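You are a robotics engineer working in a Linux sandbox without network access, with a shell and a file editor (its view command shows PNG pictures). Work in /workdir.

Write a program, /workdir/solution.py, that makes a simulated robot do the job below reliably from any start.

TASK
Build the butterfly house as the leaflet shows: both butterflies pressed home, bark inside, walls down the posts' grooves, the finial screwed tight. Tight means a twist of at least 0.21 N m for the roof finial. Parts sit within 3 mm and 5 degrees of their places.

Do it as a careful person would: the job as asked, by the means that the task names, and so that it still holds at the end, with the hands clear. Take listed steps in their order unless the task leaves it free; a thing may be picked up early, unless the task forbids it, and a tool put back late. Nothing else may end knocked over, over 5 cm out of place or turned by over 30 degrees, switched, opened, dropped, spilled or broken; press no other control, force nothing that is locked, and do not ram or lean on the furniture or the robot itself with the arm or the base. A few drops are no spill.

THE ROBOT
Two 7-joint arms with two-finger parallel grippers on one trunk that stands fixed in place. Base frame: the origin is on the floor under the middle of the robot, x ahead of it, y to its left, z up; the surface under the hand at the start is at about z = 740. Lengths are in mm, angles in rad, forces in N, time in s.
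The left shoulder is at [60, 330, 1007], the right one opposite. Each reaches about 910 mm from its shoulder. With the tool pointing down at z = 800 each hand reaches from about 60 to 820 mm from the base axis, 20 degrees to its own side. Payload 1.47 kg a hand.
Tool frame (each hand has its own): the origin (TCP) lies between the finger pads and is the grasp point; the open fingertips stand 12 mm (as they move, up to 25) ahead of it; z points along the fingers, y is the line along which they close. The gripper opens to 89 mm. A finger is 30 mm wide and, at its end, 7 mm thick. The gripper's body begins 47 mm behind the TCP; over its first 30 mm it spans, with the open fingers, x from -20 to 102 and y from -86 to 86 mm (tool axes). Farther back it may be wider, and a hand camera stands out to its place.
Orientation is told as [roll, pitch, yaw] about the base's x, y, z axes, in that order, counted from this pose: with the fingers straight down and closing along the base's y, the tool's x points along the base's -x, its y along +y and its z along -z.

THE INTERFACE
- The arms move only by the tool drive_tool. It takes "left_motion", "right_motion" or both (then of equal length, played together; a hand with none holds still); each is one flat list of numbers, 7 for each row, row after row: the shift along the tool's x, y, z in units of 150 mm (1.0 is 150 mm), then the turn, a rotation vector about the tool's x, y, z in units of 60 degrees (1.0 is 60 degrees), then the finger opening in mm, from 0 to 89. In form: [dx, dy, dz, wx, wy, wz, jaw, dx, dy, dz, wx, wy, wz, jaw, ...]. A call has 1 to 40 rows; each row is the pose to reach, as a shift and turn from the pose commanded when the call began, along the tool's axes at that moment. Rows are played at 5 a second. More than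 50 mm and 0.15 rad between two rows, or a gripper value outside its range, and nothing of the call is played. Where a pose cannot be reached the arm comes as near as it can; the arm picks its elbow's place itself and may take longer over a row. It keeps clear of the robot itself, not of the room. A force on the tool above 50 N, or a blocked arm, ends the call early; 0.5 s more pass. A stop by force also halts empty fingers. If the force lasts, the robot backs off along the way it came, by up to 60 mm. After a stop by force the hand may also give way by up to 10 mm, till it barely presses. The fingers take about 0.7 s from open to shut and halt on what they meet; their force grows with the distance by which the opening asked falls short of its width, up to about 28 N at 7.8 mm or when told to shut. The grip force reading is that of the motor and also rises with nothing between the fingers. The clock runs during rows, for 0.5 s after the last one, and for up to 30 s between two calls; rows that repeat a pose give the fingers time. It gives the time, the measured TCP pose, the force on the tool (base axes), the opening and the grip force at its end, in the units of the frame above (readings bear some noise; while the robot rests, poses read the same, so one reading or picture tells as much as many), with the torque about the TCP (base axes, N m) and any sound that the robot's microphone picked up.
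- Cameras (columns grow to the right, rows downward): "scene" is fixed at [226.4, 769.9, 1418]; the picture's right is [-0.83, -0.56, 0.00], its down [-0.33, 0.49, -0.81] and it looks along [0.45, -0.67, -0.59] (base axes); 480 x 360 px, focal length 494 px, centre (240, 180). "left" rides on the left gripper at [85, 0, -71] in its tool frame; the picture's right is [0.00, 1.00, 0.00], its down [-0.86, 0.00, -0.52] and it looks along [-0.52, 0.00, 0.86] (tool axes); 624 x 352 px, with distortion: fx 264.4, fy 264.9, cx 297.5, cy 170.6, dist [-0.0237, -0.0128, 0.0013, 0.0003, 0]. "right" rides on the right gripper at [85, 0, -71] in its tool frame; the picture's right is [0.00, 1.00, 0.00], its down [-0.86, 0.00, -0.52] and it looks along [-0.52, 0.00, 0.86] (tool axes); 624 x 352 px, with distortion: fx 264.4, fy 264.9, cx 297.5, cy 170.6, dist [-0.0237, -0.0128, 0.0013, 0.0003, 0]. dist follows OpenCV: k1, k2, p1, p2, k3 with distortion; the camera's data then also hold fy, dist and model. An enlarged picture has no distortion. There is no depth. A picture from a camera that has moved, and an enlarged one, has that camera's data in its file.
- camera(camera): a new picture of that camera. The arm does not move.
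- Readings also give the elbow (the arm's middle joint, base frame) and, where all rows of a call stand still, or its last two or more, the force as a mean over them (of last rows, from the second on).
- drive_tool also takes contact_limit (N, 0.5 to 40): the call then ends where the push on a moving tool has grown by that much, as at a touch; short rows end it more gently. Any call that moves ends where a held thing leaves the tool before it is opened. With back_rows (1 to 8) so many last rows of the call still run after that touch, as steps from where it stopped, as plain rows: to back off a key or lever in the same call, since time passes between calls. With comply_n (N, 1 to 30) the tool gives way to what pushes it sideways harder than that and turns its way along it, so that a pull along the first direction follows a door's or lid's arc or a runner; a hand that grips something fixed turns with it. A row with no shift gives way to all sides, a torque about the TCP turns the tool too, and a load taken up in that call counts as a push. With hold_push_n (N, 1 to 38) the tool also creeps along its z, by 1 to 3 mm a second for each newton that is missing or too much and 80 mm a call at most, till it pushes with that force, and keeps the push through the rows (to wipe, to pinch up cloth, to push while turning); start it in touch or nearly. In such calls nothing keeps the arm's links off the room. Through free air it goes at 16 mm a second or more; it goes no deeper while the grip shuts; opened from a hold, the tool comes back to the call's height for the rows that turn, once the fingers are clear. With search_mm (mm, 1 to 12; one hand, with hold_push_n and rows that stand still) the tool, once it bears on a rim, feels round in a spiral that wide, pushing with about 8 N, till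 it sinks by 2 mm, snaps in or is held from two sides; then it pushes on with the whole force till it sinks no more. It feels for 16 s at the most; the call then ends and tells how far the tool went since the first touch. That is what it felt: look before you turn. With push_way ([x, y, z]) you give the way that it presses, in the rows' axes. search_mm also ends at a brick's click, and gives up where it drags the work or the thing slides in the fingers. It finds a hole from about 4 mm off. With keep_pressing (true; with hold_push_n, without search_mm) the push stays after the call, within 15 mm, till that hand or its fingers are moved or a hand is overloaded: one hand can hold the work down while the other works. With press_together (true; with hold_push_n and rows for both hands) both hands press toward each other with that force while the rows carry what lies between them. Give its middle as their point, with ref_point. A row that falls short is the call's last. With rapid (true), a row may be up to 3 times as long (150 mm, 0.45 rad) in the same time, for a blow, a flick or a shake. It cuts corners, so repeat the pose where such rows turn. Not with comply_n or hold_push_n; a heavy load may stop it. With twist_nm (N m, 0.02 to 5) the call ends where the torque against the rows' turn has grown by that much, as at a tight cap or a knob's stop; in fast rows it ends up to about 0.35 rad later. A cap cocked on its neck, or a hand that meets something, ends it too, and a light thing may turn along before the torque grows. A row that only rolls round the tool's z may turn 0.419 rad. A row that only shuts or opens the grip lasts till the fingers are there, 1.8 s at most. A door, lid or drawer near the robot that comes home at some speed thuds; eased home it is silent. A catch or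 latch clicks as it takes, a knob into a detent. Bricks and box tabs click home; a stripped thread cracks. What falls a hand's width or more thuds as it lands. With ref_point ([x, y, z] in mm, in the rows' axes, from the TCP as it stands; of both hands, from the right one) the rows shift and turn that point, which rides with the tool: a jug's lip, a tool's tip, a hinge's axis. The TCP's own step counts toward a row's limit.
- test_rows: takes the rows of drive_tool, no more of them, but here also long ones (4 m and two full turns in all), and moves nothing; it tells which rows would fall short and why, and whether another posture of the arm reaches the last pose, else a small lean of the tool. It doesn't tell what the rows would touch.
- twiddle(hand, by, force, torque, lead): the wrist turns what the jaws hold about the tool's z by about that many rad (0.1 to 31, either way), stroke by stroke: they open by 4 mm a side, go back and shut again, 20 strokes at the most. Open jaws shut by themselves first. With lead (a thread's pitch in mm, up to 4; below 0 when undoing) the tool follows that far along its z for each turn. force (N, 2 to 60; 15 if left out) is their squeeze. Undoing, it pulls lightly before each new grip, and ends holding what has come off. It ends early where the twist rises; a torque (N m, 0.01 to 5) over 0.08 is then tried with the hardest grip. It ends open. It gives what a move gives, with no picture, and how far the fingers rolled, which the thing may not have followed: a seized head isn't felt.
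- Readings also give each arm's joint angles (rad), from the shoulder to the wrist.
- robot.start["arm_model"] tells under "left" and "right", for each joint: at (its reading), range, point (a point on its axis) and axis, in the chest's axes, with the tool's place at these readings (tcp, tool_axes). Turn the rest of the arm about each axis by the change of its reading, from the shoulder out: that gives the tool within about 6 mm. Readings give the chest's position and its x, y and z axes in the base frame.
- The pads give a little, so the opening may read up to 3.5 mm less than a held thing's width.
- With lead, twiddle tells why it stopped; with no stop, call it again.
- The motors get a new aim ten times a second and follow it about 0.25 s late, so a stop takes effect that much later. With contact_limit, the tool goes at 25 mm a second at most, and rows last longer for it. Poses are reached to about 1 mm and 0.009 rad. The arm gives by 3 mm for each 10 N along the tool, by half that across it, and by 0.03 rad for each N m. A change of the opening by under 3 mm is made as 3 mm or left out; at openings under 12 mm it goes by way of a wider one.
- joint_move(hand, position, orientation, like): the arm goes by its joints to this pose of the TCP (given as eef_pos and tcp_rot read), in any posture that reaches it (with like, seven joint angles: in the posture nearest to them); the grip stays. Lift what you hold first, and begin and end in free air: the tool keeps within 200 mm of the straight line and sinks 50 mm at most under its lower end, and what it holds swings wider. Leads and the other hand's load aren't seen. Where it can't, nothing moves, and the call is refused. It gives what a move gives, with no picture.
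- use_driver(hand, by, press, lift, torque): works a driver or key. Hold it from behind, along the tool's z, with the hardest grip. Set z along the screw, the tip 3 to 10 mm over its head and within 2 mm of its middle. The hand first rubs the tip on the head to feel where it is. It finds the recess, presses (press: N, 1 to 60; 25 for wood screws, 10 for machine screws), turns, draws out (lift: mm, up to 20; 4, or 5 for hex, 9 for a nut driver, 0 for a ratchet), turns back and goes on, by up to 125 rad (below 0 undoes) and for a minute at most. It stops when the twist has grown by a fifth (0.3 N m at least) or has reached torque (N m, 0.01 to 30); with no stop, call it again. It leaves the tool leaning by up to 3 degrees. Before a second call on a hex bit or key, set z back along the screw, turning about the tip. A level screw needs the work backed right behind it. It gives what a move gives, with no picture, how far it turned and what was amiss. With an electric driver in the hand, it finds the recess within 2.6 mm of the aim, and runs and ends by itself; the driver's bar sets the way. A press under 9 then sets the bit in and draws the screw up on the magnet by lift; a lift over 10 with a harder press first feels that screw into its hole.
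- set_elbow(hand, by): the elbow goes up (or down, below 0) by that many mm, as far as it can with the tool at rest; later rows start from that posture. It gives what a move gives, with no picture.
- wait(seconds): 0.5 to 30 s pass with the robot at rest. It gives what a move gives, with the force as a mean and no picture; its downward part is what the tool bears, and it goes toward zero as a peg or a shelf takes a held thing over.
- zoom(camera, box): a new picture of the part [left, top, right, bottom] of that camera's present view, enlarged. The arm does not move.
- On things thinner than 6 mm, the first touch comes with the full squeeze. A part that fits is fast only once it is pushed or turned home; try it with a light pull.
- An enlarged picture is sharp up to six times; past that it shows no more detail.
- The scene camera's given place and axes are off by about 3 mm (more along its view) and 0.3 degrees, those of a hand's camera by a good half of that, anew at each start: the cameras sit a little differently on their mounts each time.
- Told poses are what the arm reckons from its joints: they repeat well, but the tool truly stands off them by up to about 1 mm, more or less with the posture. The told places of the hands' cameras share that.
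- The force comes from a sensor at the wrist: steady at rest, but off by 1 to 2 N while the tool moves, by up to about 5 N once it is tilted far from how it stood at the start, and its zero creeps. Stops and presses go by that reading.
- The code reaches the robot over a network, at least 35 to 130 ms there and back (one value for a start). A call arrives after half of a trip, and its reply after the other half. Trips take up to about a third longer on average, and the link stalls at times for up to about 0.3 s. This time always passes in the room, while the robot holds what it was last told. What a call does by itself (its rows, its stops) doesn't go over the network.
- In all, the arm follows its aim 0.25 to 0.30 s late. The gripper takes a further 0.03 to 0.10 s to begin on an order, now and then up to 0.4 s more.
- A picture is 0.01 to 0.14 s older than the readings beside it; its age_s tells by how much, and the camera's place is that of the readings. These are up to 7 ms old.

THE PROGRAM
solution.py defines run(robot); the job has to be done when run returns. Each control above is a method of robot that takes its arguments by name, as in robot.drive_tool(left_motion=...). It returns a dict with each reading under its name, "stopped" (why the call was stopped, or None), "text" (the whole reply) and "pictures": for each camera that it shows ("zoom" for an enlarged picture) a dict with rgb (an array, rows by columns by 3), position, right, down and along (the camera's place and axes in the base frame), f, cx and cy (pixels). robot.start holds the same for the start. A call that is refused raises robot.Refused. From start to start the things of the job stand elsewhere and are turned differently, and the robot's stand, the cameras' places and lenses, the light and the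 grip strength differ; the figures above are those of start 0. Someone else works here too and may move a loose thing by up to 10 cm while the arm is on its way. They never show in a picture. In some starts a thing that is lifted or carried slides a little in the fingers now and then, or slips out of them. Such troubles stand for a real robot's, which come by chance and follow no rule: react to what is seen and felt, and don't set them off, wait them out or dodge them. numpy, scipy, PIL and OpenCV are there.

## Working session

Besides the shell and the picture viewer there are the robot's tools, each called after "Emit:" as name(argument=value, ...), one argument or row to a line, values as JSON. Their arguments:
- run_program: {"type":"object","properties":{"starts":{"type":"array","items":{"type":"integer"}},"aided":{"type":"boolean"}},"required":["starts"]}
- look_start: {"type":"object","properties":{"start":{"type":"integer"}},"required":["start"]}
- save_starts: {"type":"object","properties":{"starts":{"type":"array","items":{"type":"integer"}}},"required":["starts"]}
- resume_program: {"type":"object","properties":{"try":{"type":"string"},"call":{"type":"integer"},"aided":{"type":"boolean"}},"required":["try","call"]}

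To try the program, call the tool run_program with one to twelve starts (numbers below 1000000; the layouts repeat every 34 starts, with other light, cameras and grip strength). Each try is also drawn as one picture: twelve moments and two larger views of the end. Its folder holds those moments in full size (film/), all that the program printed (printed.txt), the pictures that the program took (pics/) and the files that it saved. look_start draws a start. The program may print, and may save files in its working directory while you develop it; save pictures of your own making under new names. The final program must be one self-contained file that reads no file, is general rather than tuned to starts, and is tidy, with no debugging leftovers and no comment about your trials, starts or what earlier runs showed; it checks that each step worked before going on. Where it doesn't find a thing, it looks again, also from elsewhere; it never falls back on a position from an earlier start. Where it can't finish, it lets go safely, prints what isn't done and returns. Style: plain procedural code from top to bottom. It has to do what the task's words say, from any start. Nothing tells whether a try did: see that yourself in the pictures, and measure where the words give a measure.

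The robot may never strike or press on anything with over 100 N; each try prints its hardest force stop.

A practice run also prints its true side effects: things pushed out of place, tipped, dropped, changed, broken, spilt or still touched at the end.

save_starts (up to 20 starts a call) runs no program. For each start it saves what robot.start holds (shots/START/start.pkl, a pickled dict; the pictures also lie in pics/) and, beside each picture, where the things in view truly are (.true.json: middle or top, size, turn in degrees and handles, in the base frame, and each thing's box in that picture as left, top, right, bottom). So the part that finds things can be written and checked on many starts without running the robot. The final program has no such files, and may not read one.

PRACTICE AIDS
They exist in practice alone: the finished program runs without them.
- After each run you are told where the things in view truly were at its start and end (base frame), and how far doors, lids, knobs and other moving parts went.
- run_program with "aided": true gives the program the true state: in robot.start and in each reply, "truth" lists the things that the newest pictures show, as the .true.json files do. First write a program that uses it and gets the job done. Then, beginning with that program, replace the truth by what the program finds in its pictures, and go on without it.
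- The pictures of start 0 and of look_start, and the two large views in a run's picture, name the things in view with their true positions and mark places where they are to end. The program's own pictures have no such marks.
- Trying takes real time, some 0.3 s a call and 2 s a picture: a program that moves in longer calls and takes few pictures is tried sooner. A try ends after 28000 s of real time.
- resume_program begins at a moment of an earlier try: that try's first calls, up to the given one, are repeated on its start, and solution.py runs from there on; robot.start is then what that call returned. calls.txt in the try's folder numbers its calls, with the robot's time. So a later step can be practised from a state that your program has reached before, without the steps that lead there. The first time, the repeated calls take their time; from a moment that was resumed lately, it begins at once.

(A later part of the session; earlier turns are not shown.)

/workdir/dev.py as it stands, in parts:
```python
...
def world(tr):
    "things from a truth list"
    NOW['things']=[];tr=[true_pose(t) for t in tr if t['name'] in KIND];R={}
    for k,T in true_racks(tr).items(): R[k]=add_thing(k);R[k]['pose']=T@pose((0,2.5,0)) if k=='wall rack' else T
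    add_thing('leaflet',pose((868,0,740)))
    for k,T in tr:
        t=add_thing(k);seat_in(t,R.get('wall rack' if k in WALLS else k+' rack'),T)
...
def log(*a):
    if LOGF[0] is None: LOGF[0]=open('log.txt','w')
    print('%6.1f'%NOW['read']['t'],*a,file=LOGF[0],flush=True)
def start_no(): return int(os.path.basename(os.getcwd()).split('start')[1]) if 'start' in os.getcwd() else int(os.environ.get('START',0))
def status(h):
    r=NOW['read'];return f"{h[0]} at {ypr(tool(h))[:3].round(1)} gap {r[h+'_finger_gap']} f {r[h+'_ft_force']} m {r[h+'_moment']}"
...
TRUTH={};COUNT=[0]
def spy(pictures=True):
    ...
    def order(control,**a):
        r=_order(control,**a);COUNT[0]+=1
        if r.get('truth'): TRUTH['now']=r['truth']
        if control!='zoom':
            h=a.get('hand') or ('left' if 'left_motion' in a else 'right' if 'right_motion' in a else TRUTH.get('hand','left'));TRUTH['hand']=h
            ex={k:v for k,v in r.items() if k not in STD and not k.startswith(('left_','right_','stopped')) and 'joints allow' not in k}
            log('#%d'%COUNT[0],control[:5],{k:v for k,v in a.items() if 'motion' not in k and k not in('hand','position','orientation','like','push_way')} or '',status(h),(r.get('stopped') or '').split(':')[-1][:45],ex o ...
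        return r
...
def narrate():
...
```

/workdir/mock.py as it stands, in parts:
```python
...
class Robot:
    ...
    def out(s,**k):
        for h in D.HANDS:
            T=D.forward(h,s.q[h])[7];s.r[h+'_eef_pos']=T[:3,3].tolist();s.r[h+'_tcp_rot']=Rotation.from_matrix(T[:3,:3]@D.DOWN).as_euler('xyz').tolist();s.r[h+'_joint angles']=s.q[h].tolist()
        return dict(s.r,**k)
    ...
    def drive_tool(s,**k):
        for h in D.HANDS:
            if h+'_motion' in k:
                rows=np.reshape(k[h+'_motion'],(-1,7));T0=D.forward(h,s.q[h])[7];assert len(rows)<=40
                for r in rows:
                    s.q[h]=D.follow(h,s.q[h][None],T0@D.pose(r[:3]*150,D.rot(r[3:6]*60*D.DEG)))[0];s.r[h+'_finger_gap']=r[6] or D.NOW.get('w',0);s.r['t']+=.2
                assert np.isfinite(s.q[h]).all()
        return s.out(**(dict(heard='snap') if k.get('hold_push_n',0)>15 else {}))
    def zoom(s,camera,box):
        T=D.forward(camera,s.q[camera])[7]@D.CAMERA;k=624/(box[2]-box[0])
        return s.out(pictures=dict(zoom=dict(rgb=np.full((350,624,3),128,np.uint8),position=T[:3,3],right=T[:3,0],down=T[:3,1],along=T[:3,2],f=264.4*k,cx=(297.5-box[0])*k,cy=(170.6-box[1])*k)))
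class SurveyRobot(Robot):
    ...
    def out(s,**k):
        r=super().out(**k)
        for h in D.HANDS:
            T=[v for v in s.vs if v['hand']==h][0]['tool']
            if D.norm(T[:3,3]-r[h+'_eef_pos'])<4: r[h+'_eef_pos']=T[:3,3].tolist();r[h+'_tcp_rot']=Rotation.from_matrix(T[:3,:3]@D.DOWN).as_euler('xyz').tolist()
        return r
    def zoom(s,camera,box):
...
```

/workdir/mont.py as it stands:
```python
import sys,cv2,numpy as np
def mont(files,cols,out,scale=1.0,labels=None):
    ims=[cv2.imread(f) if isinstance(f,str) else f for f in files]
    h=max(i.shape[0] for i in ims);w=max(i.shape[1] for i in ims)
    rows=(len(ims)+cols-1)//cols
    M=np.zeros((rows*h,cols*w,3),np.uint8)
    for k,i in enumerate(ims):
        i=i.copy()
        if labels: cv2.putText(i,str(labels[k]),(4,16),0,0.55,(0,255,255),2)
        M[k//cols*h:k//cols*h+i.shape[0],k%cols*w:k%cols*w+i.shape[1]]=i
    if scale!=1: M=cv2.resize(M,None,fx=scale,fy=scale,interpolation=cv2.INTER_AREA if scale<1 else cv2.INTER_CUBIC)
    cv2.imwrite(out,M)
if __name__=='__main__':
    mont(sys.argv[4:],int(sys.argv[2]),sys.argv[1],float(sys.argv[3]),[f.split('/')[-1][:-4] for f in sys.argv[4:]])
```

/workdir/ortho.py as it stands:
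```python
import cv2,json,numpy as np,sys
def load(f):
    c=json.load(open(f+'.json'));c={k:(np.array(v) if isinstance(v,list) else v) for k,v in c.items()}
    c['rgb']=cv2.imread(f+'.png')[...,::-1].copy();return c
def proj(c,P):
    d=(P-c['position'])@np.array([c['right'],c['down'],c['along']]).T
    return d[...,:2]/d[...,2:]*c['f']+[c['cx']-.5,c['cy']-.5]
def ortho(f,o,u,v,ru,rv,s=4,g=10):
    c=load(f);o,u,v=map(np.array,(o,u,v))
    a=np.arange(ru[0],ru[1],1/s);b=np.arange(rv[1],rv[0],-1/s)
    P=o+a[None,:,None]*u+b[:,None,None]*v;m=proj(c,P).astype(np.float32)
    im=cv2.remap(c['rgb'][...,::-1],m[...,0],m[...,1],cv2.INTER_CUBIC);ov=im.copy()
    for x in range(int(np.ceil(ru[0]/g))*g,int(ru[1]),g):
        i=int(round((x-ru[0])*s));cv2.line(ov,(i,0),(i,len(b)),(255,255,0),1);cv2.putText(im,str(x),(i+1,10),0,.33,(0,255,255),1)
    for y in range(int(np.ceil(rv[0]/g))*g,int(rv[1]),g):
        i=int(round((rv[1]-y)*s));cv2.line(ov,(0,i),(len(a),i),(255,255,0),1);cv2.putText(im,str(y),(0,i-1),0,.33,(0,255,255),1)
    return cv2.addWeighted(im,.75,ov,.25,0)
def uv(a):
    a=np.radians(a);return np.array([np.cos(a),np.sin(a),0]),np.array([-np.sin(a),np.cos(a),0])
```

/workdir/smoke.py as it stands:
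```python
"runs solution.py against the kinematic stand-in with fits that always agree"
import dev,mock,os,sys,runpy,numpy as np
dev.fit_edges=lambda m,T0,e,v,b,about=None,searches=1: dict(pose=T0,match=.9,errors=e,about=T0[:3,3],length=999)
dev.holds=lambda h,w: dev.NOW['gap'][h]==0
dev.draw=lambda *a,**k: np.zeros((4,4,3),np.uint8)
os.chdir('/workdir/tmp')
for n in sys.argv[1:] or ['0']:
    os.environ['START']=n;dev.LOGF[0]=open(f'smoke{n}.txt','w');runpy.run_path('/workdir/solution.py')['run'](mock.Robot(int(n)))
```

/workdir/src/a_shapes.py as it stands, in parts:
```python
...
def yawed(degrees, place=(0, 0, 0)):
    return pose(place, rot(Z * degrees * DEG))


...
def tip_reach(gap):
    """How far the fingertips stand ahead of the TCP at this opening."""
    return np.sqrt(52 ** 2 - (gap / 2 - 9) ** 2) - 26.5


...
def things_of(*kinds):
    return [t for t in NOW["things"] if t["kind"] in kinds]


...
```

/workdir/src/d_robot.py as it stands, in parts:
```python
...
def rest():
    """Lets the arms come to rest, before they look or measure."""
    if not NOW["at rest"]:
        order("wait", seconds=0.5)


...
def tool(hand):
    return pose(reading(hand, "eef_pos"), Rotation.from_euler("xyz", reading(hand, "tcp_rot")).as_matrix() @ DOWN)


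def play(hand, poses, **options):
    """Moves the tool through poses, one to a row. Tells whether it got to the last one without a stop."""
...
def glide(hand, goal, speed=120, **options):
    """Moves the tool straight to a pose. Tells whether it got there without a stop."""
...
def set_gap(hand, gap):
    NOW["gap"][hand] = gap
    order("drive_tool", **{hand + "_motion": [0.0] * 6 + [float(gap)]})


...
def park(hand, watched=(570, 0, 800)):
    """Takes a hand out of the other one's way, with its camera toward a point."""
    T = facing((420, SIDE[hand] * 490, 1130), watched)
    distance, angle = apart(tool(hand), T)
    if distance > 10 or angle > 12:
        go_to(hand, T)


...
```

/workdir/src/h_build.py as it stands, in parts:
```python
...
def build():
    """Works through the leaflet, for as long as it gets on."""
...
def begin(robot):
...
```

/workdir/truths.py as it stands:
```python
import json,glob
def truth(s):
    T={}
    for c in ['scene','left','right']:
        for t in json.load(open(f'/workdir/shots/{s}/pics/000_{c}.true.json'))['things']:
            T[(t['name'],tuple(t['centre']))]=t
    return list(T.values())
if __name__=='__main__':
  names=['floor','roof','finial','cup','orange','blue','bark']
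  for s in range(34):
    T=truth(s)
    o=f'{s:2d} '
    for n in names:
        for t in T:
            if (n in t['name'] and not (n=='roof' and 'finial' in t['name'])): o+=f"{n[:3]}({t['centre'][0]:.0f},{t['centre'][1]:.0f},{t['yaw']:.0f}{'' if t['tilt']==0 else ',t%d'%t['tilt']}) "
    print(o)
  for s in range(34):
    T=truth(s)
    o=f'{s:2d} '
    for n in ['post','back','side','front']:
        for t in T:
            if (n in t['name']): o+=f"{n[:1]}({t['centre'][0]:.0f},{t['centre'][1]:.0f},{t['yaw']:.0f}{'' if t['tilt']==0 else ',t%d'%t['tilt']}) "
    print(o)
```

View /workdir/tmp/a.png

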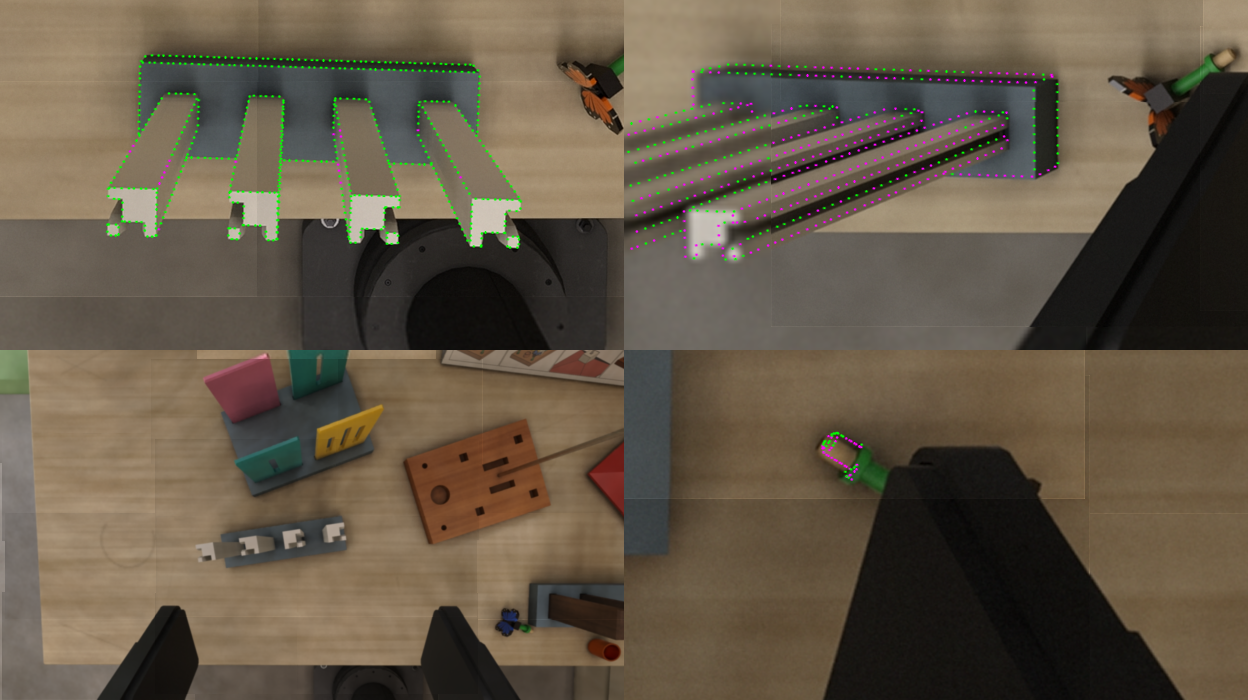

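```bash
cd /workdir; cat > solution.py <<'E'
import sys,os; sys.path.insert(0,'/workdir')
import dev as D
from dev import *
from truths import truth
def tr(h,kind='roof finial'):
    f=things_of('finial')[0];p=things_of('floor')[0]['pose']
    zoom(h,at(p,[(-30,-30,220),(30,30,280)]));a=[(t['centre'],t['yaw'],t['tilt']) for t in TRUTH.get('now',[]) if t['name']==kind]
    zoom(OTHER[h],at(p,SHAPES['floor']['corners']));return a,[(t['centre'],t['yaw']) for t in TRUTH.get('now',[]) if 'floor' in t['name']]
def screw_on(thing):
    h=thing['held'];log('TWIDDLE before',tr(h))
    for i in range(12):
        r=D.order('twiddle',hand=h,by=6.3,lead=1.5,force=15)
        NOW['aim'][h]=tool(h);NOW['gap'][h]=37
        log('TWIDDLE',[l for l in r['text'].split('\n') if not l.startswith(('left_','right_','chest','t:'))],tr(h))
        if r['stopped'] or tool(h)[2,3]<TABLE+233+3+tip_reach(29)-2: break
    for i in range(3):
        a=NOW['aim'][h];D.glide(h,a@yawed(-35));D.set_gap(h,0);a=NOW['aim'][h]
        D.play(h,[a]*3+[a@yawed(4*k) for k in range(1,18)],hold_push_n=12,twist_nm=.3)
        D.rest();log('TWIDDLE tighten',status(h),NOW['read']['stopped'],tr(h))
        D.set_gap(h,40);D.glide(h,a@yawed(35))
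    thing['grip']=inv(tool(h))@things_of('floor')[0]['pose']@STEPS[-1][0][1]
def run(robot):
    D.begin(robot);D.spy();D.narrate();D.screw_on=screw_on
    if os.environ.get('START'):
        D.world(truth(D.start_no()%34));D.look_for_lost=lambda:True
    if D.start_no()==1: D.STEPS=STEPS[-1:]
    D.build()
    log('NOTE left open',[t['kind'] for t in NOW['things'] if not t['done']])
    for h in HANDS: D.park(h)
E
python - <<'E'
s=open('/workdir/mock.py').read()
s=s.replace("return s.out(**(dict(heard='snap') if k.get('hold_push_n',0)>15 else {}))","return s.out(**(dict(heard='snap') if sys._getframe(3).f_code.co_name=='glide' and sys._getframe(4).f_code.co_name=='push_home' or sys._getframe(4).f_code.co_name=='glide' and sys._getframe(5).f_code.co_name=='push_home' else {}))")
open('/workdir/mock.py','w').write(s)
E
time OMP_NUM_THREADS=1 python smoke.py 1 0 2>&1 | tail -20; grep -E "MOVE|PUSHED|TWIDDLE|LEFT|TROUBLE|NOTE" tmp/smoke0.txt | cut -c1-110 | head -70; tail -1 tmp/smoke0.txt
```

```text
   0.0 NOTE rehearse [540.  76. 115.] 0 []
   0.0 NOTE rehearse [540.  76. 115.] 0 []
   0.0 MOVE finial right 45 28.6 [ 455.  -64.  755. -103.    0.   92.]
   0.0 MOVE finial right 45 28.6 [ 455.  -64.  755. -103.    0.   92.]
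  32.0 LEFT True [-0. -0. -6.] None drop 0
  32.0 LEFT True [-0. -0. -6.] None drop 0
  33.5 MOVE finial right 0 28.6 [ 620. -250.  740.   30.    0.    0.]
  33.5 MOVE finial right 0 28.6 [ 620. -250.  740.   30.    0.    0.]
  49.6 LEFT True [-0. -0.  4.] floor drop 0
  49.6 LEFT True [-0. -0.  4.] floor drop 0
  50.1 TWIDDLE before ([], [])
  50.6 TWIDDLE [''] ([], [])
  56.5 TWIDDLE tighten r at [ 540.1   76.1 1005.3] gap 0 f [0.0, 0.0, 0.0] m [0.0, 0.0, 0.0] None ([], [])
  63.6 TWIDDLE tighten r at [ 540.1   76.1 1005.3] gap 0 f [0.0, 0.0, 0.0] m [0.0, 0.0, 0.0] None ([], [])
  70.7 TWIDDLE tighten r at [ 540.1   76.1 1005.3] gap 0 f [0.0, 0.0, 0.0] m [0.0, 0.0, 0.0] None ([], [])
  72.9 NOTE left open ['wall rack', 'post rack', 'bark rack', 'leaflet', 'floor', 'post', 'post', 'post', 'pos
  74.5    travelled, posture off 0.00
real	0m16.411s
user	0m15.711s
sys	0m0.207s
```

```bash
cd /workdir; time OMP_NUM_THREADS=1 python smoke.py 0 2>&1 | tail -20; grep -E "MOVE|PUSHED|TROUBLE|NOTE" tmp/smoke0.txt | cut -c1-90 | head -50; tail -1 tmp/smoke0.txt; tail -8 tmp/t6.txt
```

```text
there is no free way; trying again
   0.0 NOTE rehearse [540.  76. 115.] 0 []
   0.0 MOVE cup left 0 30 [ 440. -141.  740.  152.    0.    0.]
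  30.8 MOVE orange butterfly right 60 47.5 [ 652. -365.  745. -104.    0.   80.]
  55.5 MOVE orange butterfly left 20 33.5 [ 510. -174.  749. -135.    0.    0.]
  87.3 PUSHED orange butterfly -7.0 snapsnap
  87.3 MOVE blue butterfly right 40 47.5 [ 523. -384.  745. -152.    0.   80.]
 112.9 MOVE blue butterfly left 20 33.5 [ 510. -241.  749.  -90.    0.    0.]
 150.9 PUSHED blue butterfly -7.0 snapsnap
 150.9 MOVE bark right 35 40 [ 510. -115.  748.    0.    0.    0.]
 170.9 MOVE bark right 0 40 [510. -65. 748.   0.   0.   0.]
 186.5 MOVE bark left 35 40 [ 510. -116.  748.  180.    0.    0.]
 210.6 MOVE post left 0 20 [531. 421. 748.  94.   0.   0.]
 234.6 MOVE post left 0 20 [ 541.  271.  748. -176.    0.    0.]
 255.0 MOVE post left 0 20 [534. 371. 748.  94.   0.   0.]
 278.8 MOVE post left 0 20 [ 538.  321.  748. -176.    0.    0.]
 288.2 TROUBLE there is no free way
 305.8 MOVE side wall left 0 80 [ 735.  429.  746. -112.    0.    0.]
 326.8 MOVE side wall left 20 80 [ 790.  295.  746. -112.    0.    0.]
 355.1 MOVE back wall left 20 80 [ 828.  392.  746. -112.    0.    0.]
 381.9 MOVE front wall left 0 80 [ 697.  332.  746. -112.    0.    0.]
 401.9 MOVE roof right 20 32 [ 773. -149.  740.  -22.    0.    0.]
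 425.1 MOVE finial right 45 28.6 [ 455.  -64.  755. -103.    0.   92.]
 452.7 MOVE finial right 0 28.6 [ 570. -375.  740.  150.    0.    0.]
 496.6 NOTE left open ['wall rack', 'post rack', 'bark rack', 'leaflet', 'floor']
 498.5    travelled, posture off 0.00
20 42s [3, 0] [550  70 -90] ['flo'] or:r20>r0 bl:r60>r0 ba:r50 ba:r35 ba:l20>l0 fi:r60>r45>r0
21 34s [5, 0] [550 115 -90] ['fin', 'flo'] or:r40>r0 bl:r40>r0 ba:r45 ba:r35 ba:l20>l0 fi:l45>l0
22 26s [4, 0] [530 -20  90] ['blu', 'flo'] or:r40>r0 ba:r35 ba:r35 si:l40 fr:l20>l0 fi:r45>r0
23 42s [1, 0] [530 100  90] ['flo'] or:l20>r0 bl:r40>l0 ba:r35 ba:l35 fi:l70>l45>l0
24 59s [3, 1, 1, 0] [550 160 -90] ['flo'] or:r60>r20 bl:r60>r0 ba:r50 ba:r35 ba:l20>l0 fi:r90>r45>l0
25 42s [2, 0] [550 130 -90] ['flo'] or:r80>r0 bl:r40>r0 ba:r50 ba:r35 ba:l20>l0 fi:r90>r45>l0
26 39s [6, 0] [530  85  90] ['blu', 'flo'] or:r20>r0 bl:r0>r20 ba:r35 ba:l35 fi:r90>r45>r0
27 189s [4, 3, 3, 2, 3, 4, 2, 3, 3, 3, 3, 2, 3] [530 -50  90] ['flo'] or:r60>r0 BLUE BUTTERFLY ba:r35 ba:r35 ba:l40 si:l40>l50>r90 FRONT WALL fi:r90>r45>r0
real	0m52.465s
user	0m51.098s
sys	0m0.371s
```

Emit:
run_program(
  starts=[0,1,2,3],
  aided=true,
)

```text
start 0: the program ran to its end; ended at 1473 s after 1161 calls; force stops 0; side effects: none; picture: runs/017_start0/film.png
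truly, at the start (base frame, mm): butterfly house floor middle [570.0, 90.0, 862.0], turned 115.0 degrees; grooved corner post middle [531.0, 421.0, 829.0], turned 94.0 degrees; grooved corner post middle [534.0, 371.0, 829.0], turned 94.0 degrees; grooved corner post middle [538.0, 321.0, 829.0], turned -176.0 degrees; grooved corner post middle [541.0, 271.0, 829.0], turned -176.0 degrees; plain back wall middle [828.0, 392.0, 821.0], turned -112.0 degrees; one-slot side wall middle [735.0, 429.0, 821.0], turned -112.0 degrees; one-slot side wall middle [790.0, 295.0, 821.0], turned -112.0 degrees; three-slot front wall middle [697.0, 332.0, 821.0], turned -112.0 degrees; bark strip middle [510.0, -65.0, 810.0], turned -90.0 degrees; bark strip middle [510.0, -115.0, 810.0], turned -90.0 degrees; butterfly house roof middle [773.0, -149.0, 774.0], turned -22.0 degrees; copper nectar cup middle [440.0, -141.0, 754.0], turned 152.0 degrees; roof finial middle [436.0, -60.0, 754.0], turned -103.0 degrees; orange stem butterfly middle [624.0, -358.0, 752.0], turned -104.0 degrees; blue stem butterfly middle [510.0, -359.0, 752.0], turned -152.0 degrees
truly, at the end (base frame, mm): butterfly house floor middle [569.0, 91.0, 862.0], turned 116.0 degrees; grooved corner post middle [599.0, 56.0, 829.0], turned 116.0 degrees; grooved corner post middle [559.0, 137.0, 829.0], turned -153.0 degrees; grooved corner post middle [518.0, 16.0, 829.0], turned 26.0 degrees; grooved corner post middle [478.0, 97.0, 829.0], turned -64.0 degrees; plain back wall middle [499.0, 56.0, 835.0], turned -64.0 degrees; one-slot side wall middle [559.0, 36.0, 835.0], turned -154.0 degrees; one-slot side wall middle [519.0, 117.0, 835.0], turned -154.0 degrees; three-slot front wall middle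 [579.0, 97.0, 835.0], turned -64.0 degrees; bark strip middle [531.0, 94.0, 810.0], turned -63.0 degrees; bark strip middle [547.0, 59.0, 810.0], turned -64.0 degrees; butterfly house roof middle [539.0, 76.0, 937.0], turned 26.0 degrees; copper nectar cup middle [627.0, 119.0, 762.0], turned -62.0 degrees; roof finial middle [539.0, 76.0, 992.0], turned 102.0 degrees; orange stem butterfly middle [657.0, 76.0, 779.0], turned 119.0 degrees; blue stem butterfly middle [611.0, 170.0, 779.0], turned 116.0 degrees
the bark would not go in; trying again

start 1: the program ran to its end; ended at 810 s after 367 calls; force stops 0; side effects: none; picture: runs/017_start1/film.png
truly, at the start (base frame, mm): butterfly house floor middle [672.0, 60.0, 862.0], turned 90.0 degrees; grooved corner post middle [476.0, 302.0, 829.0], turned 104.0 degrees; grooved corner post middle [487.0, 254.0, 829.0], turned 104.0 degrees; grooved corner post middle [499.0, 205.0, 829.0], turned -166.0 degrees; grooved corner post middle [511.0, 156.0, 829.0], turned -166.0 degrees; plain back wall middle [822.0, 311.0, 821.0], turned -108.0 degrees; one-slot side wall middle [727.0, 342.0, 821.0], turned -108.0 degrees; one-slot side wall middle [789.0, 212.0, 821.0], turned -108.0 degrees; three-slot front wall middle [694.0, 243.0, 821.0], turned -108.0 degrees; bark strip middle [495.0, -27.0, 810.0], turned -102.0 degrees; bark strip middle [485.0, -76.0, 810.0], turned -102.0 degrees; butterfly house roof middle [700.0, -100.0, 774.0], turned -90.0 degrees; copper nectar cup middle [811.0, -202.0, 754.0], turned -87.0 degrees; roof finial middle [529.0, 67.0, 754.0], turned 64.0 degrees; orange stem butterfly middle [576.0, -229.0, 752.0], turned 80.0 degrees; blue stem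 butterfly middle [700.0, -262.0, 752.0], turned -123.0 degrees
truly, at the end (base frame, mm): butterfly house floor middle [587.0, 485.0, 862.0], turned 151.0 degrees; grooved corner post middle [451.0, 297.0, 829.0], turned 112.0 degrees; grooved corner post middle [470.0, 251.0, 829.0], turned 112.0 degrees; grooved corner post middle [489.0, 205.0, 829.0], turned -158.0 degrees; grooved corner post middle [508.0, 158.0, 829.0], turned -158.0 degrees; plain back wall middle [822.0, 311.0, 821.0], turned -108.0 degrees; one-slot side wall middle [726.0, 342.0, 821.0], turned -108.0 degrees; one-slot side wall middle [789.0, 212.0, 821.0], turned -108.0 degrees; three-slot front wall middle [700.0, 241.0, 821.0], turned -108.0 degrees; bark strip middle [495.0, -27.0, 810.0], turned -102.0 degrees; bark strip middle [485.0, -76.0, 810.0], turned -102.0 degrees; butterfly house roof middle [700.0, -100.0, 774.0], turned -90.0 degrees; copper nectar cup middle [811.0, -202.0, 754.0], turned -87.0 degrees; roof finial middle [571.0, 456.0, 992.0], turned 97.0 degrees; orange stem butterfly middle [576.0, -229.0, 752.0], turned 80.0 degrees; blue stem butterfly middle [700.0, -262.0, 752.0], turned -123.0 degrees
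the floor would not go in; trying again

start 2: the program ran to its end; ended at 1751 s after 1639 calls; force stops 0; side effects: none; picture: runs/017_start2/film.png
truly, at the start (base frame, mm): butterfly house floor middle [738.0, -106.0, 862.0], turned 177.0 degrees; grooved corner post middle [556.0, 257.0, 829.0], turned 85.0 degrees; grooved corner post middle [551.0, 207.0, 829.0], turned 85.0 degrees; grooved corner post middle [547.0, 157.0, 829.0], turned 175.0 degrees; grooved corner post middle [542.0, 107.0, 829.0], turned 175.0 degrees; plain back wall middle [819.0, 198.0, 821.0], turned -92.0 degrees; one-slot side wall middle [719.0, 202.0, 821.0], turned -92.0 degrees; one-slot side wall middle [815.0, 94.0, 821.0], turned -92.0 degrees; three-slot front wall middle [715.0, 98.0, 821.0], turned -92.0 degrees; bark strip middle [470.0, -274.0, 810.0], turned -87.0 degrees; bark strip middle [473.0, -324.0, 810.0], turned -87.0 degrees; butterfly house roof middle [734.0, -333.0, 774.0], turned -93.0 degrees; copper nectar cup middle [462.0, -105.0, 754.0], turned -57.0 degrees; roof finial middle [596.0, -526.0, 754.0], turned -16.0 degrees; orange stem butterfly middle [620.0, -417.0, 752.0], turned -110.0 degrees; blue stem butterfly middle [600.0, -197.0, 752.0], turned -16.0 degrees
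truly, at the end (base frame, mm): butterfly house floor middle [560.0, -30.0, 862.0], turned 120.0 degrees; grooved corner post middle [549.0, 15.0, 829.0], turned -150.0 degrees; grooved corner post middle [470.0, -30.0, 829.0], turned -60.0 degrees; grooved corner post middle [619.0, 350.0, 821.0], turned 175.0 degrees; grooved corner post middle [592.0, -63.0, 829.0], turned 120.0 degrees; plain back wall middle [819.0, 198.0, 821.0], turned -92.0 degrees; one-slot side wall middle [719.0, 202.0, 821.0], turned -92.0 degrees; one-slot side wall middle [815.0, 94.0, 821.0], turned -92.0 degrees; three-slot front wall middle [715.0, 98.0, 821.0], turned -92.0 degrees; bark strip middle [522.0, -30.0, 810.0], turned -60.0 degrees; bark strip middle [540.0, -63.0, 810.0], turned -60.0 degrees; butterfly house roof middle [734.0, -333.0, 774.0], turned -93.0 degrees; copper nectar cup middle [617.0, 2.0, 762.0], turned -83.0 degrees; roof finial middle [596.0, -526.0, 754.0], turned -16.0 degrees; orange stem butterfly middle [649.0, -39.0, 779.0], turned 120.0 degrees; blue stem butterfly middle [598.0, 51.0, 779.0], turned 118.0 degrees
there is no free way; trying again
there is no free way; trying again
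there is no free way; trying again
there is no free way; trying again
not found: post; trying again
not found: post; trying again
not found: post; trying again
not found: post; trying again
not found: post; trying again
not found: post; trying again
not found: post; trying again
not found: post; trying again
the fingers did not get hold of the post; trying again
the post is not where it was; trying again
not found: post; trying again

start 3: the program ran to its end; ended at 959 s after 897 calls; force stops 0; side effects: bh cup is still touched; picture: runs/017_start3/film.png
truly, at the start (base frame, mm): butterfly house floor middle [561.0, 122.0, 862.0], turned 84.0 degrees; grooved corner post middle [505.0, 471.0, 829.0], turned 106.0 degrees; grooved corner post middle [518.0, 423.0, 829.0], turned 106.0 degrees; grooved corner post middle [532.0, 374.0, 829.0], turned -164.0 degrees; grooved corner post middle [545.0, 326.0, 829.0], turned -164.0 degrees; plain back wall middle [761.0, 433.0, 821.0], turned -60.0 degrees; one-slot side wall middle [675.0, 383.0, 821.0], turned -60.0 degrees; one-slot side wall middle [814.0, 343.0, 821.0], turned -60.0 degrees; three-slot front wall middle [727.0, 293.0, 821.0], turned -60.0 degrees; bark strip middle [510.0, -65.0, 810.0], turned -90.0 degrees; bark strip middle [510.0, -115.0, 810.0], turned -90.0 degrees; butterfly house roof middle [687.0, -94.0, 774.0], turned -175.0 degrees; copper nectar cup middle [580.0, -337.0, 754.0], turned 9.0 degrees; roof finial middle [747.0, -262.0, 754.0], turned -157.0 degrees; orange stem butterfly middle [607.0, -232.0, 752.0], turned -31.0 degrees; blue stem butterfly middle [783.0, -342.0, 752.0], turned -50.0 degrees
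truly, at the end (base frame, mm): butterfly house floor middle [508.0, 195.0, 862.0], turned -100.0 degrees; grooved corner post middle [505.0, 471.0, 829.0], turned 106.0 degrees; grooved corner post middle [518.0, 423.0, 829.0], turned 106.0 degrees; grooved corner post middle [532.0, 374.0, 829.0], turned -164.0 degrees; grooved corner post middle [545.0, 326.0, 829.0], turned -164.0 degrees; plain back wall middle [761.0, 433.0, 821.0], turned -60.0 degrees; one-slot side wall middle [675.0, 383.0, 821.0], turned -60.0 degrees; one-slot side wall middle [814.0, 343.0, 821.0], turned -60.0 degrees; three-slot front wall middle [727.0, 293.0, 821.0], turned -60.0 degrees; bark strip middle [510.0, -65.0, 810.0], turned -90.0 degrees; bark strip middle [510.0, -115.0, 810.0], turned -90.0 degrees; butterfly house roof middle [687.0, -94.0, 774.0], turned -175.0 degrees; copper nectar cup middle [424.0, -477.0, 1109.0], turned 126.0 degrees; roof finial middle [747.0, -262.0, 754.0], turned -157.0 degrees; orange stem butterfly middle [445.0, 259.0, 779.0], turned -100.0 degrees; blue stem butterfly middle [427.0, 157.0, 779.0], turned -100.0 degrees
the arm stopped on its way; trying again
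the cup slipped out of the fingers; trying again
no part can be brought to its seat; trying again
the cup is not where it was; trying again
there is no free way; trying again
there is no free way; trying again
there is no free way; trying again
there is no free way; trying again
there is no free way; trying again
there is no free way; trying again
there is no free way; trying again
there is no free way; trying again
there is no free way; trying again
there is no free way; trying again
```

```bash
cd /workdir; grep TWIDDLE runs/017_start0/log.txt | cut -c1-520; echo; grep TWIDDLE runs/017_start1/log.txt | cut -c1-420 | head -20
```

```text
1269.8 TWIDDLE before ([([542.0, 75.0, 998.0], 116.0, 0)], [([572.0, 89.0, 862.0], 114.0)])
1290.2 TWIDDLE ['fingers rolled: 6.301', 'strokes: 3'] ([([540.0, 76.0, 997.0], 114.0, 0)], [([570.0, 90.0, 862.0], 115.0)])
1319.2 TWIDDLE ['fingers rolled: 6.301', 'strokes: 3'] ([([539.0, 76.0, 996.0], 113.0, 0)], [([569.0, 90.0, 862.0], 115.0)])
1347.9 TWIDDLE ['fingers rolled: 6.301', 'strokes: 3'] ([([539.0, 76.0, 995.0], 111.0, 0)], [([569.0, 91.0, 862.0], 115.0)])
1376.7 TWIDDLE ['fingers rolled: 6.301', 'strokes: 3'] ([([540.0, 77.0, 994.0], 109.0, 0)], [([569.0, 91.0, 862.0], 116.0)])
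1405.4 TWIDDLE ['fingers rolled: 6.301', 'strokes: 3'] ([([539.0, 77.0, 993.0], 107.0, 0)], [([569.0, 91.0, 862.0], 116.0)])
1440.8 TWIDDLE ['fingers rolled: 6.301', 'strokes: 3'] ([([539.0, 77.0, 992.0], 109.0, 0)], [([569.0, 91.0, 862.0], 116.0)])
1447.4 TWIDDLE tighten r at [540.5  76.8 997.7] gap 28.4 f [0.3, 0.3, 0.5] m [-0.03, 0.13, -0.25] None ([([539.0, 76.0, 992.0], 107.0, 0)], [([569.0, 91.0, 862.0], 116.0)])
1456.9 TWIDDLE tighten r at [540.9  76.7 997.7] gap 28.7 f [0.4, 0.9, 0.1] m [-0.1, 0.08, -0.15] None ([([539.0, 76.0, 992.0], 103.0, 0)], [([568.0, 91.0, 862.0], 116.0)])
1464.6 TWIDDLE tighten r at [539.6  77.2 998.2] gap 28.4 f [0.0, -0.1, 0.2] m [-0.02, 0.12, -0.06] None ([([539.0, 76.0, 992.0], 102.0, 0)], [([569.0, 91.0, 862.0], 116.0)])

 360.2 TWIDDLE before ([([569.0, 455.0, 998.0], -33.0, 0)], [([581.0, 424.0, 862.0], 22.0)])
 389.6 TWIDDLE ['fingers rolled: 6.301', 'strokes: 3'] ([([570.0, 455.0, 997.0], -34.0, 0)], [([581.0, 424.0, 862.0], 21.0)])
 419.1 TWIDDLE ['fingers rolled: 6.301', 'strokes: 3'] ([([571.0, 454.0, 996.0], -35.0, 0)], [([582.0, 423.0, 862.0], 19.0)])
 448.2 TWIDDLE ['fingers rolled: 6.301', 'strokes: 3'] ([([571.0, 455.0, 995.0], -36.0, 0)], [([581.0, 423.0, 862.0], 17.0)])
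 477.3 TWIDDLE ['fingers rolled: 6.301', 'strokes: 3'] ([([573.0, 456.0, 994.0], -37.0, 0)], [([582.0, 424.0, 862.0], 16.0)])
 506.9 TWIDDLE ['fingers rolled: 6.301', 'strokes: 3'] ([([576.0, 456.0, 993.0], -38.0, 0)], [([584.0, 424.0, 862.0], 14.0)])
 536.3 TWIDDLE ['fingers rolled: 6.301', 'strokes: 3'] ([([572.0, 455.0, 992.0], -39.0, 0)], [([575.0, 422.0, 862.0], 4.0)])
 580.1 TWIDDLE ['fingers rolled: 6.301', 'strokes: 5'] ([([571.0, 456.0, 992.0], -33.0, 0)], [([583.0, 425.0, 862.0], 21.0)])
 634.2 TWIDDLE ['fingers rolled: 6.301', 'strokes: 8'] ([([569.0, 457.0, 992.0], 2.0, 0)], [([597.0, 439.0, 862.0], 56.0)])
 663.6 TWIDDLE ['fingers rolled: 6.301', 'strokes: 3'] ([([569.0, 457.0, 992.0], 35.0, 0)], [([602.0, 457.0, 862.0], 89.0)])
 692.8 TWIDDLE ['fingers rolled: 6.301', 'strokes: 3'] ([([569.0, 458.0, 992.0], 38.0, 0)], [([602.0, 460.0, 862.0], 92.0)])
 737.0 TWIDDLE ['fingers rolled: 6.301', 'strokes: 5'] ([([569.0, 459.0, 992.0], 70.0, 0)], [([596.0, 477.0, 862.0], 124.0)])
 766.2 TWIDDLE ['fingers rolled: 6.301', 'strokes: 3'] ([([569.0, 460.0, 992.0], 103.0, 0)], [([582.0, 491.0, 862.0], 157.0)])
 776.2 TWIDDLE tighten l at [570.2 455.  988.4] gap 28.3 f [-2.2, 1.3, 7.9] m [0.02, 0.3, 0.04] None ([([574.0, 462.0, 992.0], 100.0, 0)], [([588.0, 492.0, 862.0], 154.0)])
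 787.6 TWIDDLE tighten l at [570.1 453.1 987.7] gap 28.3 f [0.2, 1.4, -0.7] m [-0.02, 0.43, -0.08] None ([([570.0, 458.0, 992.0], 97.0, 0)], [([586.0, 487.0, 862.0], 152.0)])
 798.1 TWIDDLE tighten l at [570.5 452.5 986.4] gap 28.3 f [0.0, 1.5, 0.0] m [-0.06, 0.34, -0.09] None ([([570.0, 456.0, 992.0], 97.0, 0)], [([587.0, 485.0, 862.0], 151.0)])
```

View /workdir/runs/017_start0/film.png

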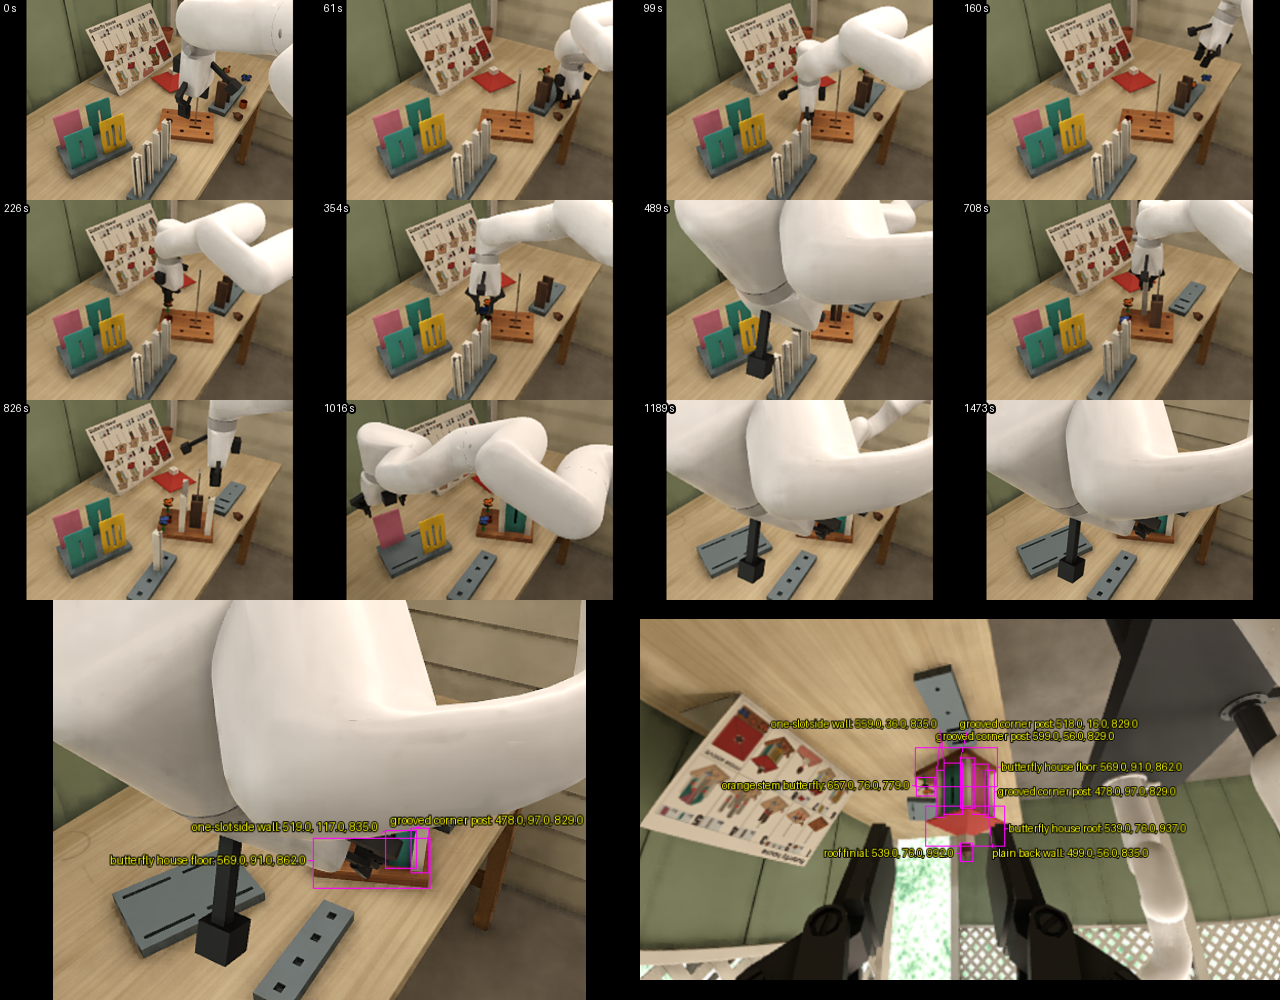

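```bash
cd /workdir; awk '$1>=1255' runs/017_start0/log.txt | grep -v "TWIDDLE\|wait" | cut -c1-230; grep -n "twiddle" runs/017_start0/calls.txt | tail -2 | cut -c1-300; ls runs/017_start0; cat runs/017_start0/printed.txt
```

```text
1256.4 #1092 drive  r at [ 542.6   76.5 1061.6] gap 28.7 f [0.7, 0.7, 0.7] m [-0.1, 0.11, -0.02]  
1256.4    travelled, posture off 0.14
1257.5    FIT refit floor m0.85 len6433 moved 0.6 mm 0.4 deg [543.5  75.5 740.5 114.7   0.3  -0.1] err [0.09 0.1  0.08] vs truth [1.  0.9 0.6]
1258.7 #1096 drive  r at [ 542.2   77.2 1048.4] gap 28.7 f [0.5, 0.7, 0.5] m [-0.1, 0.09, 0.0]  
1259.7    FIT side_view floor m0.87 len1222 moved 3.4 mm 0.3 deg [544.6  74.1 743.4 114.6   0.6  -0. ] err [0.43 1.44 0.44] vs truth [2.  0.1 3.4]
1259.7    FIT refit_held finial m0.70 len984 moved 1.5 mm 0.7 deg [ 542.9   78.2 1020.2   25.    -0.4   -0.8] err [0.1  0.13 0.12] vs truth [-0.3  2.4  0.2]
1259.7    FIT refit_held finial m0.70 len984 moved 1.5 mm 0.7 deg [ 542.9   78.2 1020.2   25.    -0.4   -0.8] err [0.1  0.13 0.13] vs truth [-0.3  2.4  0.2]
1259.7    FIT refit_held finial m0.70 len987 moved 9.3 mm 0.7 deg [ 542.9   78.2 1020.2   25.    -0.4   -0.8] err [0.1  0.13 0.12] vs truth [-0.3  2.4  0.2]
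1259.7    FIT refit_held finial m0.29 len1164 moved 1.5 mm 5.2 deg [ 543.7   76.6 1001.5   24.9   -0.4   -5.4] err [0.22 0.23 0.21] vs truth [ -0.3   2.3 -18.6]
1262.4 #1100 drive {'contact_limit': 6} r at [ 542.5   75.1 1022.4] gap 28.7 f [0.6, 0.8, 0.7] m [-0.11, 0.1, -0.01]  
1263.4    FIT side_view floor m0.79 len1445 moved 3.3 mm 0.3 deg [544.4  74.7 743.6 114.6   0.6  -0. ] err [0.37 1.14 0.33] vs truth [1.8 0.6 3.6]
1263.4    FIT refit_held finial m0.73 len1188 moved 0.4 mm 0.1 deg [543.4  76.2 994.4  25.    0.1  -0.5] err [0.07 0.11 0.12] vs truth [0.4 2.4 0.4]
1263.4    FIT refit_held finial m0.73 len1188 moved 0.4 mm 0.1 deg [543.4  76.2 994.4  25.    0.1  -0.5] err [0.07 0.11 0.12] vs truth [0.4 2.4 0.4]
1263.4    FIT refit_held finial m0.73 len1185 moved 9.0 mm 0.1 deg [543.4  76.2 994.4  25.    0.1  -0.5] err [0.07 0.11 0.12] vs truth [0.4 2.4 0.4]
1263.4    FIT refit_held finial m0.32 len1320 moved 3.8 mm 3.8 deg [542.8  77.9 979.9  25.   -0.2  -4.2] err [0.15 0.2  0.18] vs truth [ -0.9   5.1 -14.2]
1265.3 #1104 drive {'contact_limit': 6} r at [ 541.1   75.7 1015.2] gap 28.7 f [0.2, 0.4, 0.6] m [-0.06, 0.05, -0.02]  
1268.8 #1106 drive {'contact_limit': 3} r at [ 541.4   76.3 1006.1] gap 28.7 f [1.0, 2.6, 0.5] m [-0.1, 0.11, -0.01]  the force on the tool changed by as much as  
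1268.8 LEFT True [-0.1  0.9  4.6] floor drop 0
1289.2 #1110 twidd {'by': 6.3, 'lead': 1.5, 'force': 15} r at [ 540.    76.  1005.2] gap 42.2 f [0.5, 0.7, 0.4] m [-0.09, 0.09, -0.01]  {'fingers rolled': 6.301, 'strokes': 3}
1318.1 #1114 twidd {'by': 6.3, 'lead': 1.5, 'force': 15} r at [ 539.3   76.7 1004.2] gap 42.2 f [1.0, 0.6, 0.5] m [-0.09, 0.17, -0.01]  {'fingers rolled': 6.301, 'strokes': 3}
1346.8 #1118 twidd {'by': 6.3, 'lead': 1.5, 'force': 15} r at [ 540.    77.  1004.1] gap 42.2 f [0.7, 0.8, 0.4] m [-0.12, 0.12, -0.02]  {'fingers rolled': 6.301, 'strokes': 3}
1375.7 #1122 twidd {'by': 6.3, 'lead': 1.5, 'force': 15} r at [ 539.6   77.  1002.4] gap 42.2 f [0.6, 0.7, 0.4] m [-0.1, 0.1, -0.02]  {'fingers rolled': 6.301, 'strokes': 3}
1404.4 #1126 twidd {'by': 6.3, 'lead': 1.5, 'force': 15} r at [ 539.1   76.5 1000.7] gap 42.2 f [0.4, 0.5, 0.3] m [-0.07, 0.07, -0.02]  {'fingers rolled': 6.301, 'strokes': 3}
1439.7 #1130 twidd {'by': 6.3, 'lead': 1.5, 'force': 15} r at [538.8  76.5 999.2] gap 42.9 f [0.5, 0.5, 0.0] m [-0.07, 0.08, -0.02]  {'fingers rolled': 6.301, 'strokes': 3}
1442.6 #1134 drive  r at [538.5  76.9 999.1] gap 37.0 f [0.5, 0.3, 0.3] m [-0.05, 0.08, -0.02]  
1443.6 #1135 drive  r at [538.6  76.8 999.3] gap 28.7 f [-0.4, 2.3, 0.6] m [-0.04, 0.08, 0.01]  
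1446.4 #1136 drive {'hold_push_n': 12, 'twist_nm': 0.3} r at [540.5  76.8 997.7] gap 28.4 f [-0.4, 1.0, 0.9] m [-0.1, 0.13, -0.26]  the torque grew by the amount asked; the com 
1448.5 #1140 drive  r at [540.5  76.8 997.6] gap 39.6 f [0.4, 0.3, 0.2] m [-0.06, 0.08, 0.0]  
1449.7 #1141 drive  r at [538.9  76.9 999. ] gap 39.6 f [0.8, 0.3, 0.0] m [-0.05, 0.12, -0.02]  
1451.5 #1142 drive  r at [539.1  76.5 999.1] gap 39.6 f [0.5, 0.0, -0.1] m [-0.01, 0.09, -0.02]  
1452.4 #1143 drive  r at [538.7  76.7 999.1] gap 28.7 f [0.5, 0.4, 0.2] m [-0.08, 0.11, 0.0]  
1455.9 #1144 drive {'hold_push_n': 12, 'twist_nm': 0.3} r at [540.9  76.7 997.7] gap 28.7 f [0.1, 0.9, 0.3] m [-0.09, 0.15, -0.17]  the torque grew by the amount asked; the com 
1458.0 #1148 drive  r at [540.9  76.7 997.6] gap 40.3 f [0.5, 0.3, -0.1] m [-0.05, 0.08, 0.0]  
1459.0 #1149 drive  r at [538.3  76.4 998.8] gap 40.3 f [0.7, 0.3, 0.2] m [-0.04, 0.13, -0.01]  
1460.8 #1150 drive  r at [539.1  77.1 999.3] gap 40.3 f [0.6, 0.4, 0.5] m [-0.07, 0.09, -0.01]  
1462.0 #1151 drive  r at [539.1  77.1 999.2] gap 28.4 f [0.7, 0.8, 0.2] m [-0.03, 0.08, -0.04]  
1463.5 #1152 drive {'hold_push_n': 12, 'twist_nm': 0.3} r at [539.6  77.2 998.2] gap 28.4 f [0.1, 0.2, 0.3] m [-0.1, 0.1, -0.1]  the torque grew by the amount asked; the com 
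1466.1 #1156 drive  r at [539.7  77.4 998.9] gap 39.6 f [0.7, 0.3, 0.1] m [-0.06, 0.1, -0.01]  
1467.8 #1157 drive  r at [ 538.8   76.3 1000.1] gap 39.6 f [0.6, 0.4, 0.1] m [-0.07, 0.09, -0.01]  
1468.6 #1158 drive  r at [ 538.7   76.5 1000.1] gap 42.9 f [0.6, 0.3, 0.3] m [-0.05, 0.09, -0.01]  
1470.0 #1159 drive  r at [ 535.7   75.3 1059.4] gap 42.9 f [0.5, 0.3, 0.2] m [-0.05, 0.08, -0.02]  
1470.0 SEAT [  0.    0.  233.  -89.7   0.    0. ]
1470.0 NOTE left open ['leaflet', 'floor', 'wall rack', 'bark rack', 'post rack']
1471.0 #1160 joint  r at [ 536.5   75.4 1076.1] gap 42.9 f [0.7, 0.4, -0.2] m [-0.07, 0.09, -0.01]  
1472.8 #1161 joint  r at [ 418.6 -490.3 1129.5] gap 42.9 f [0.2, -0.7, -0.9] m [0.13, 0.04, 0.04]  
1472.8    travelled, posture off 0.03
1126:1126 1404.4 s twiddle
1130:1130 1439.7 s twiddle
calls.txt
film
film.png
fits
log.txt
pics
printed.txt
solution.py
the bark would not go in; trying again
```

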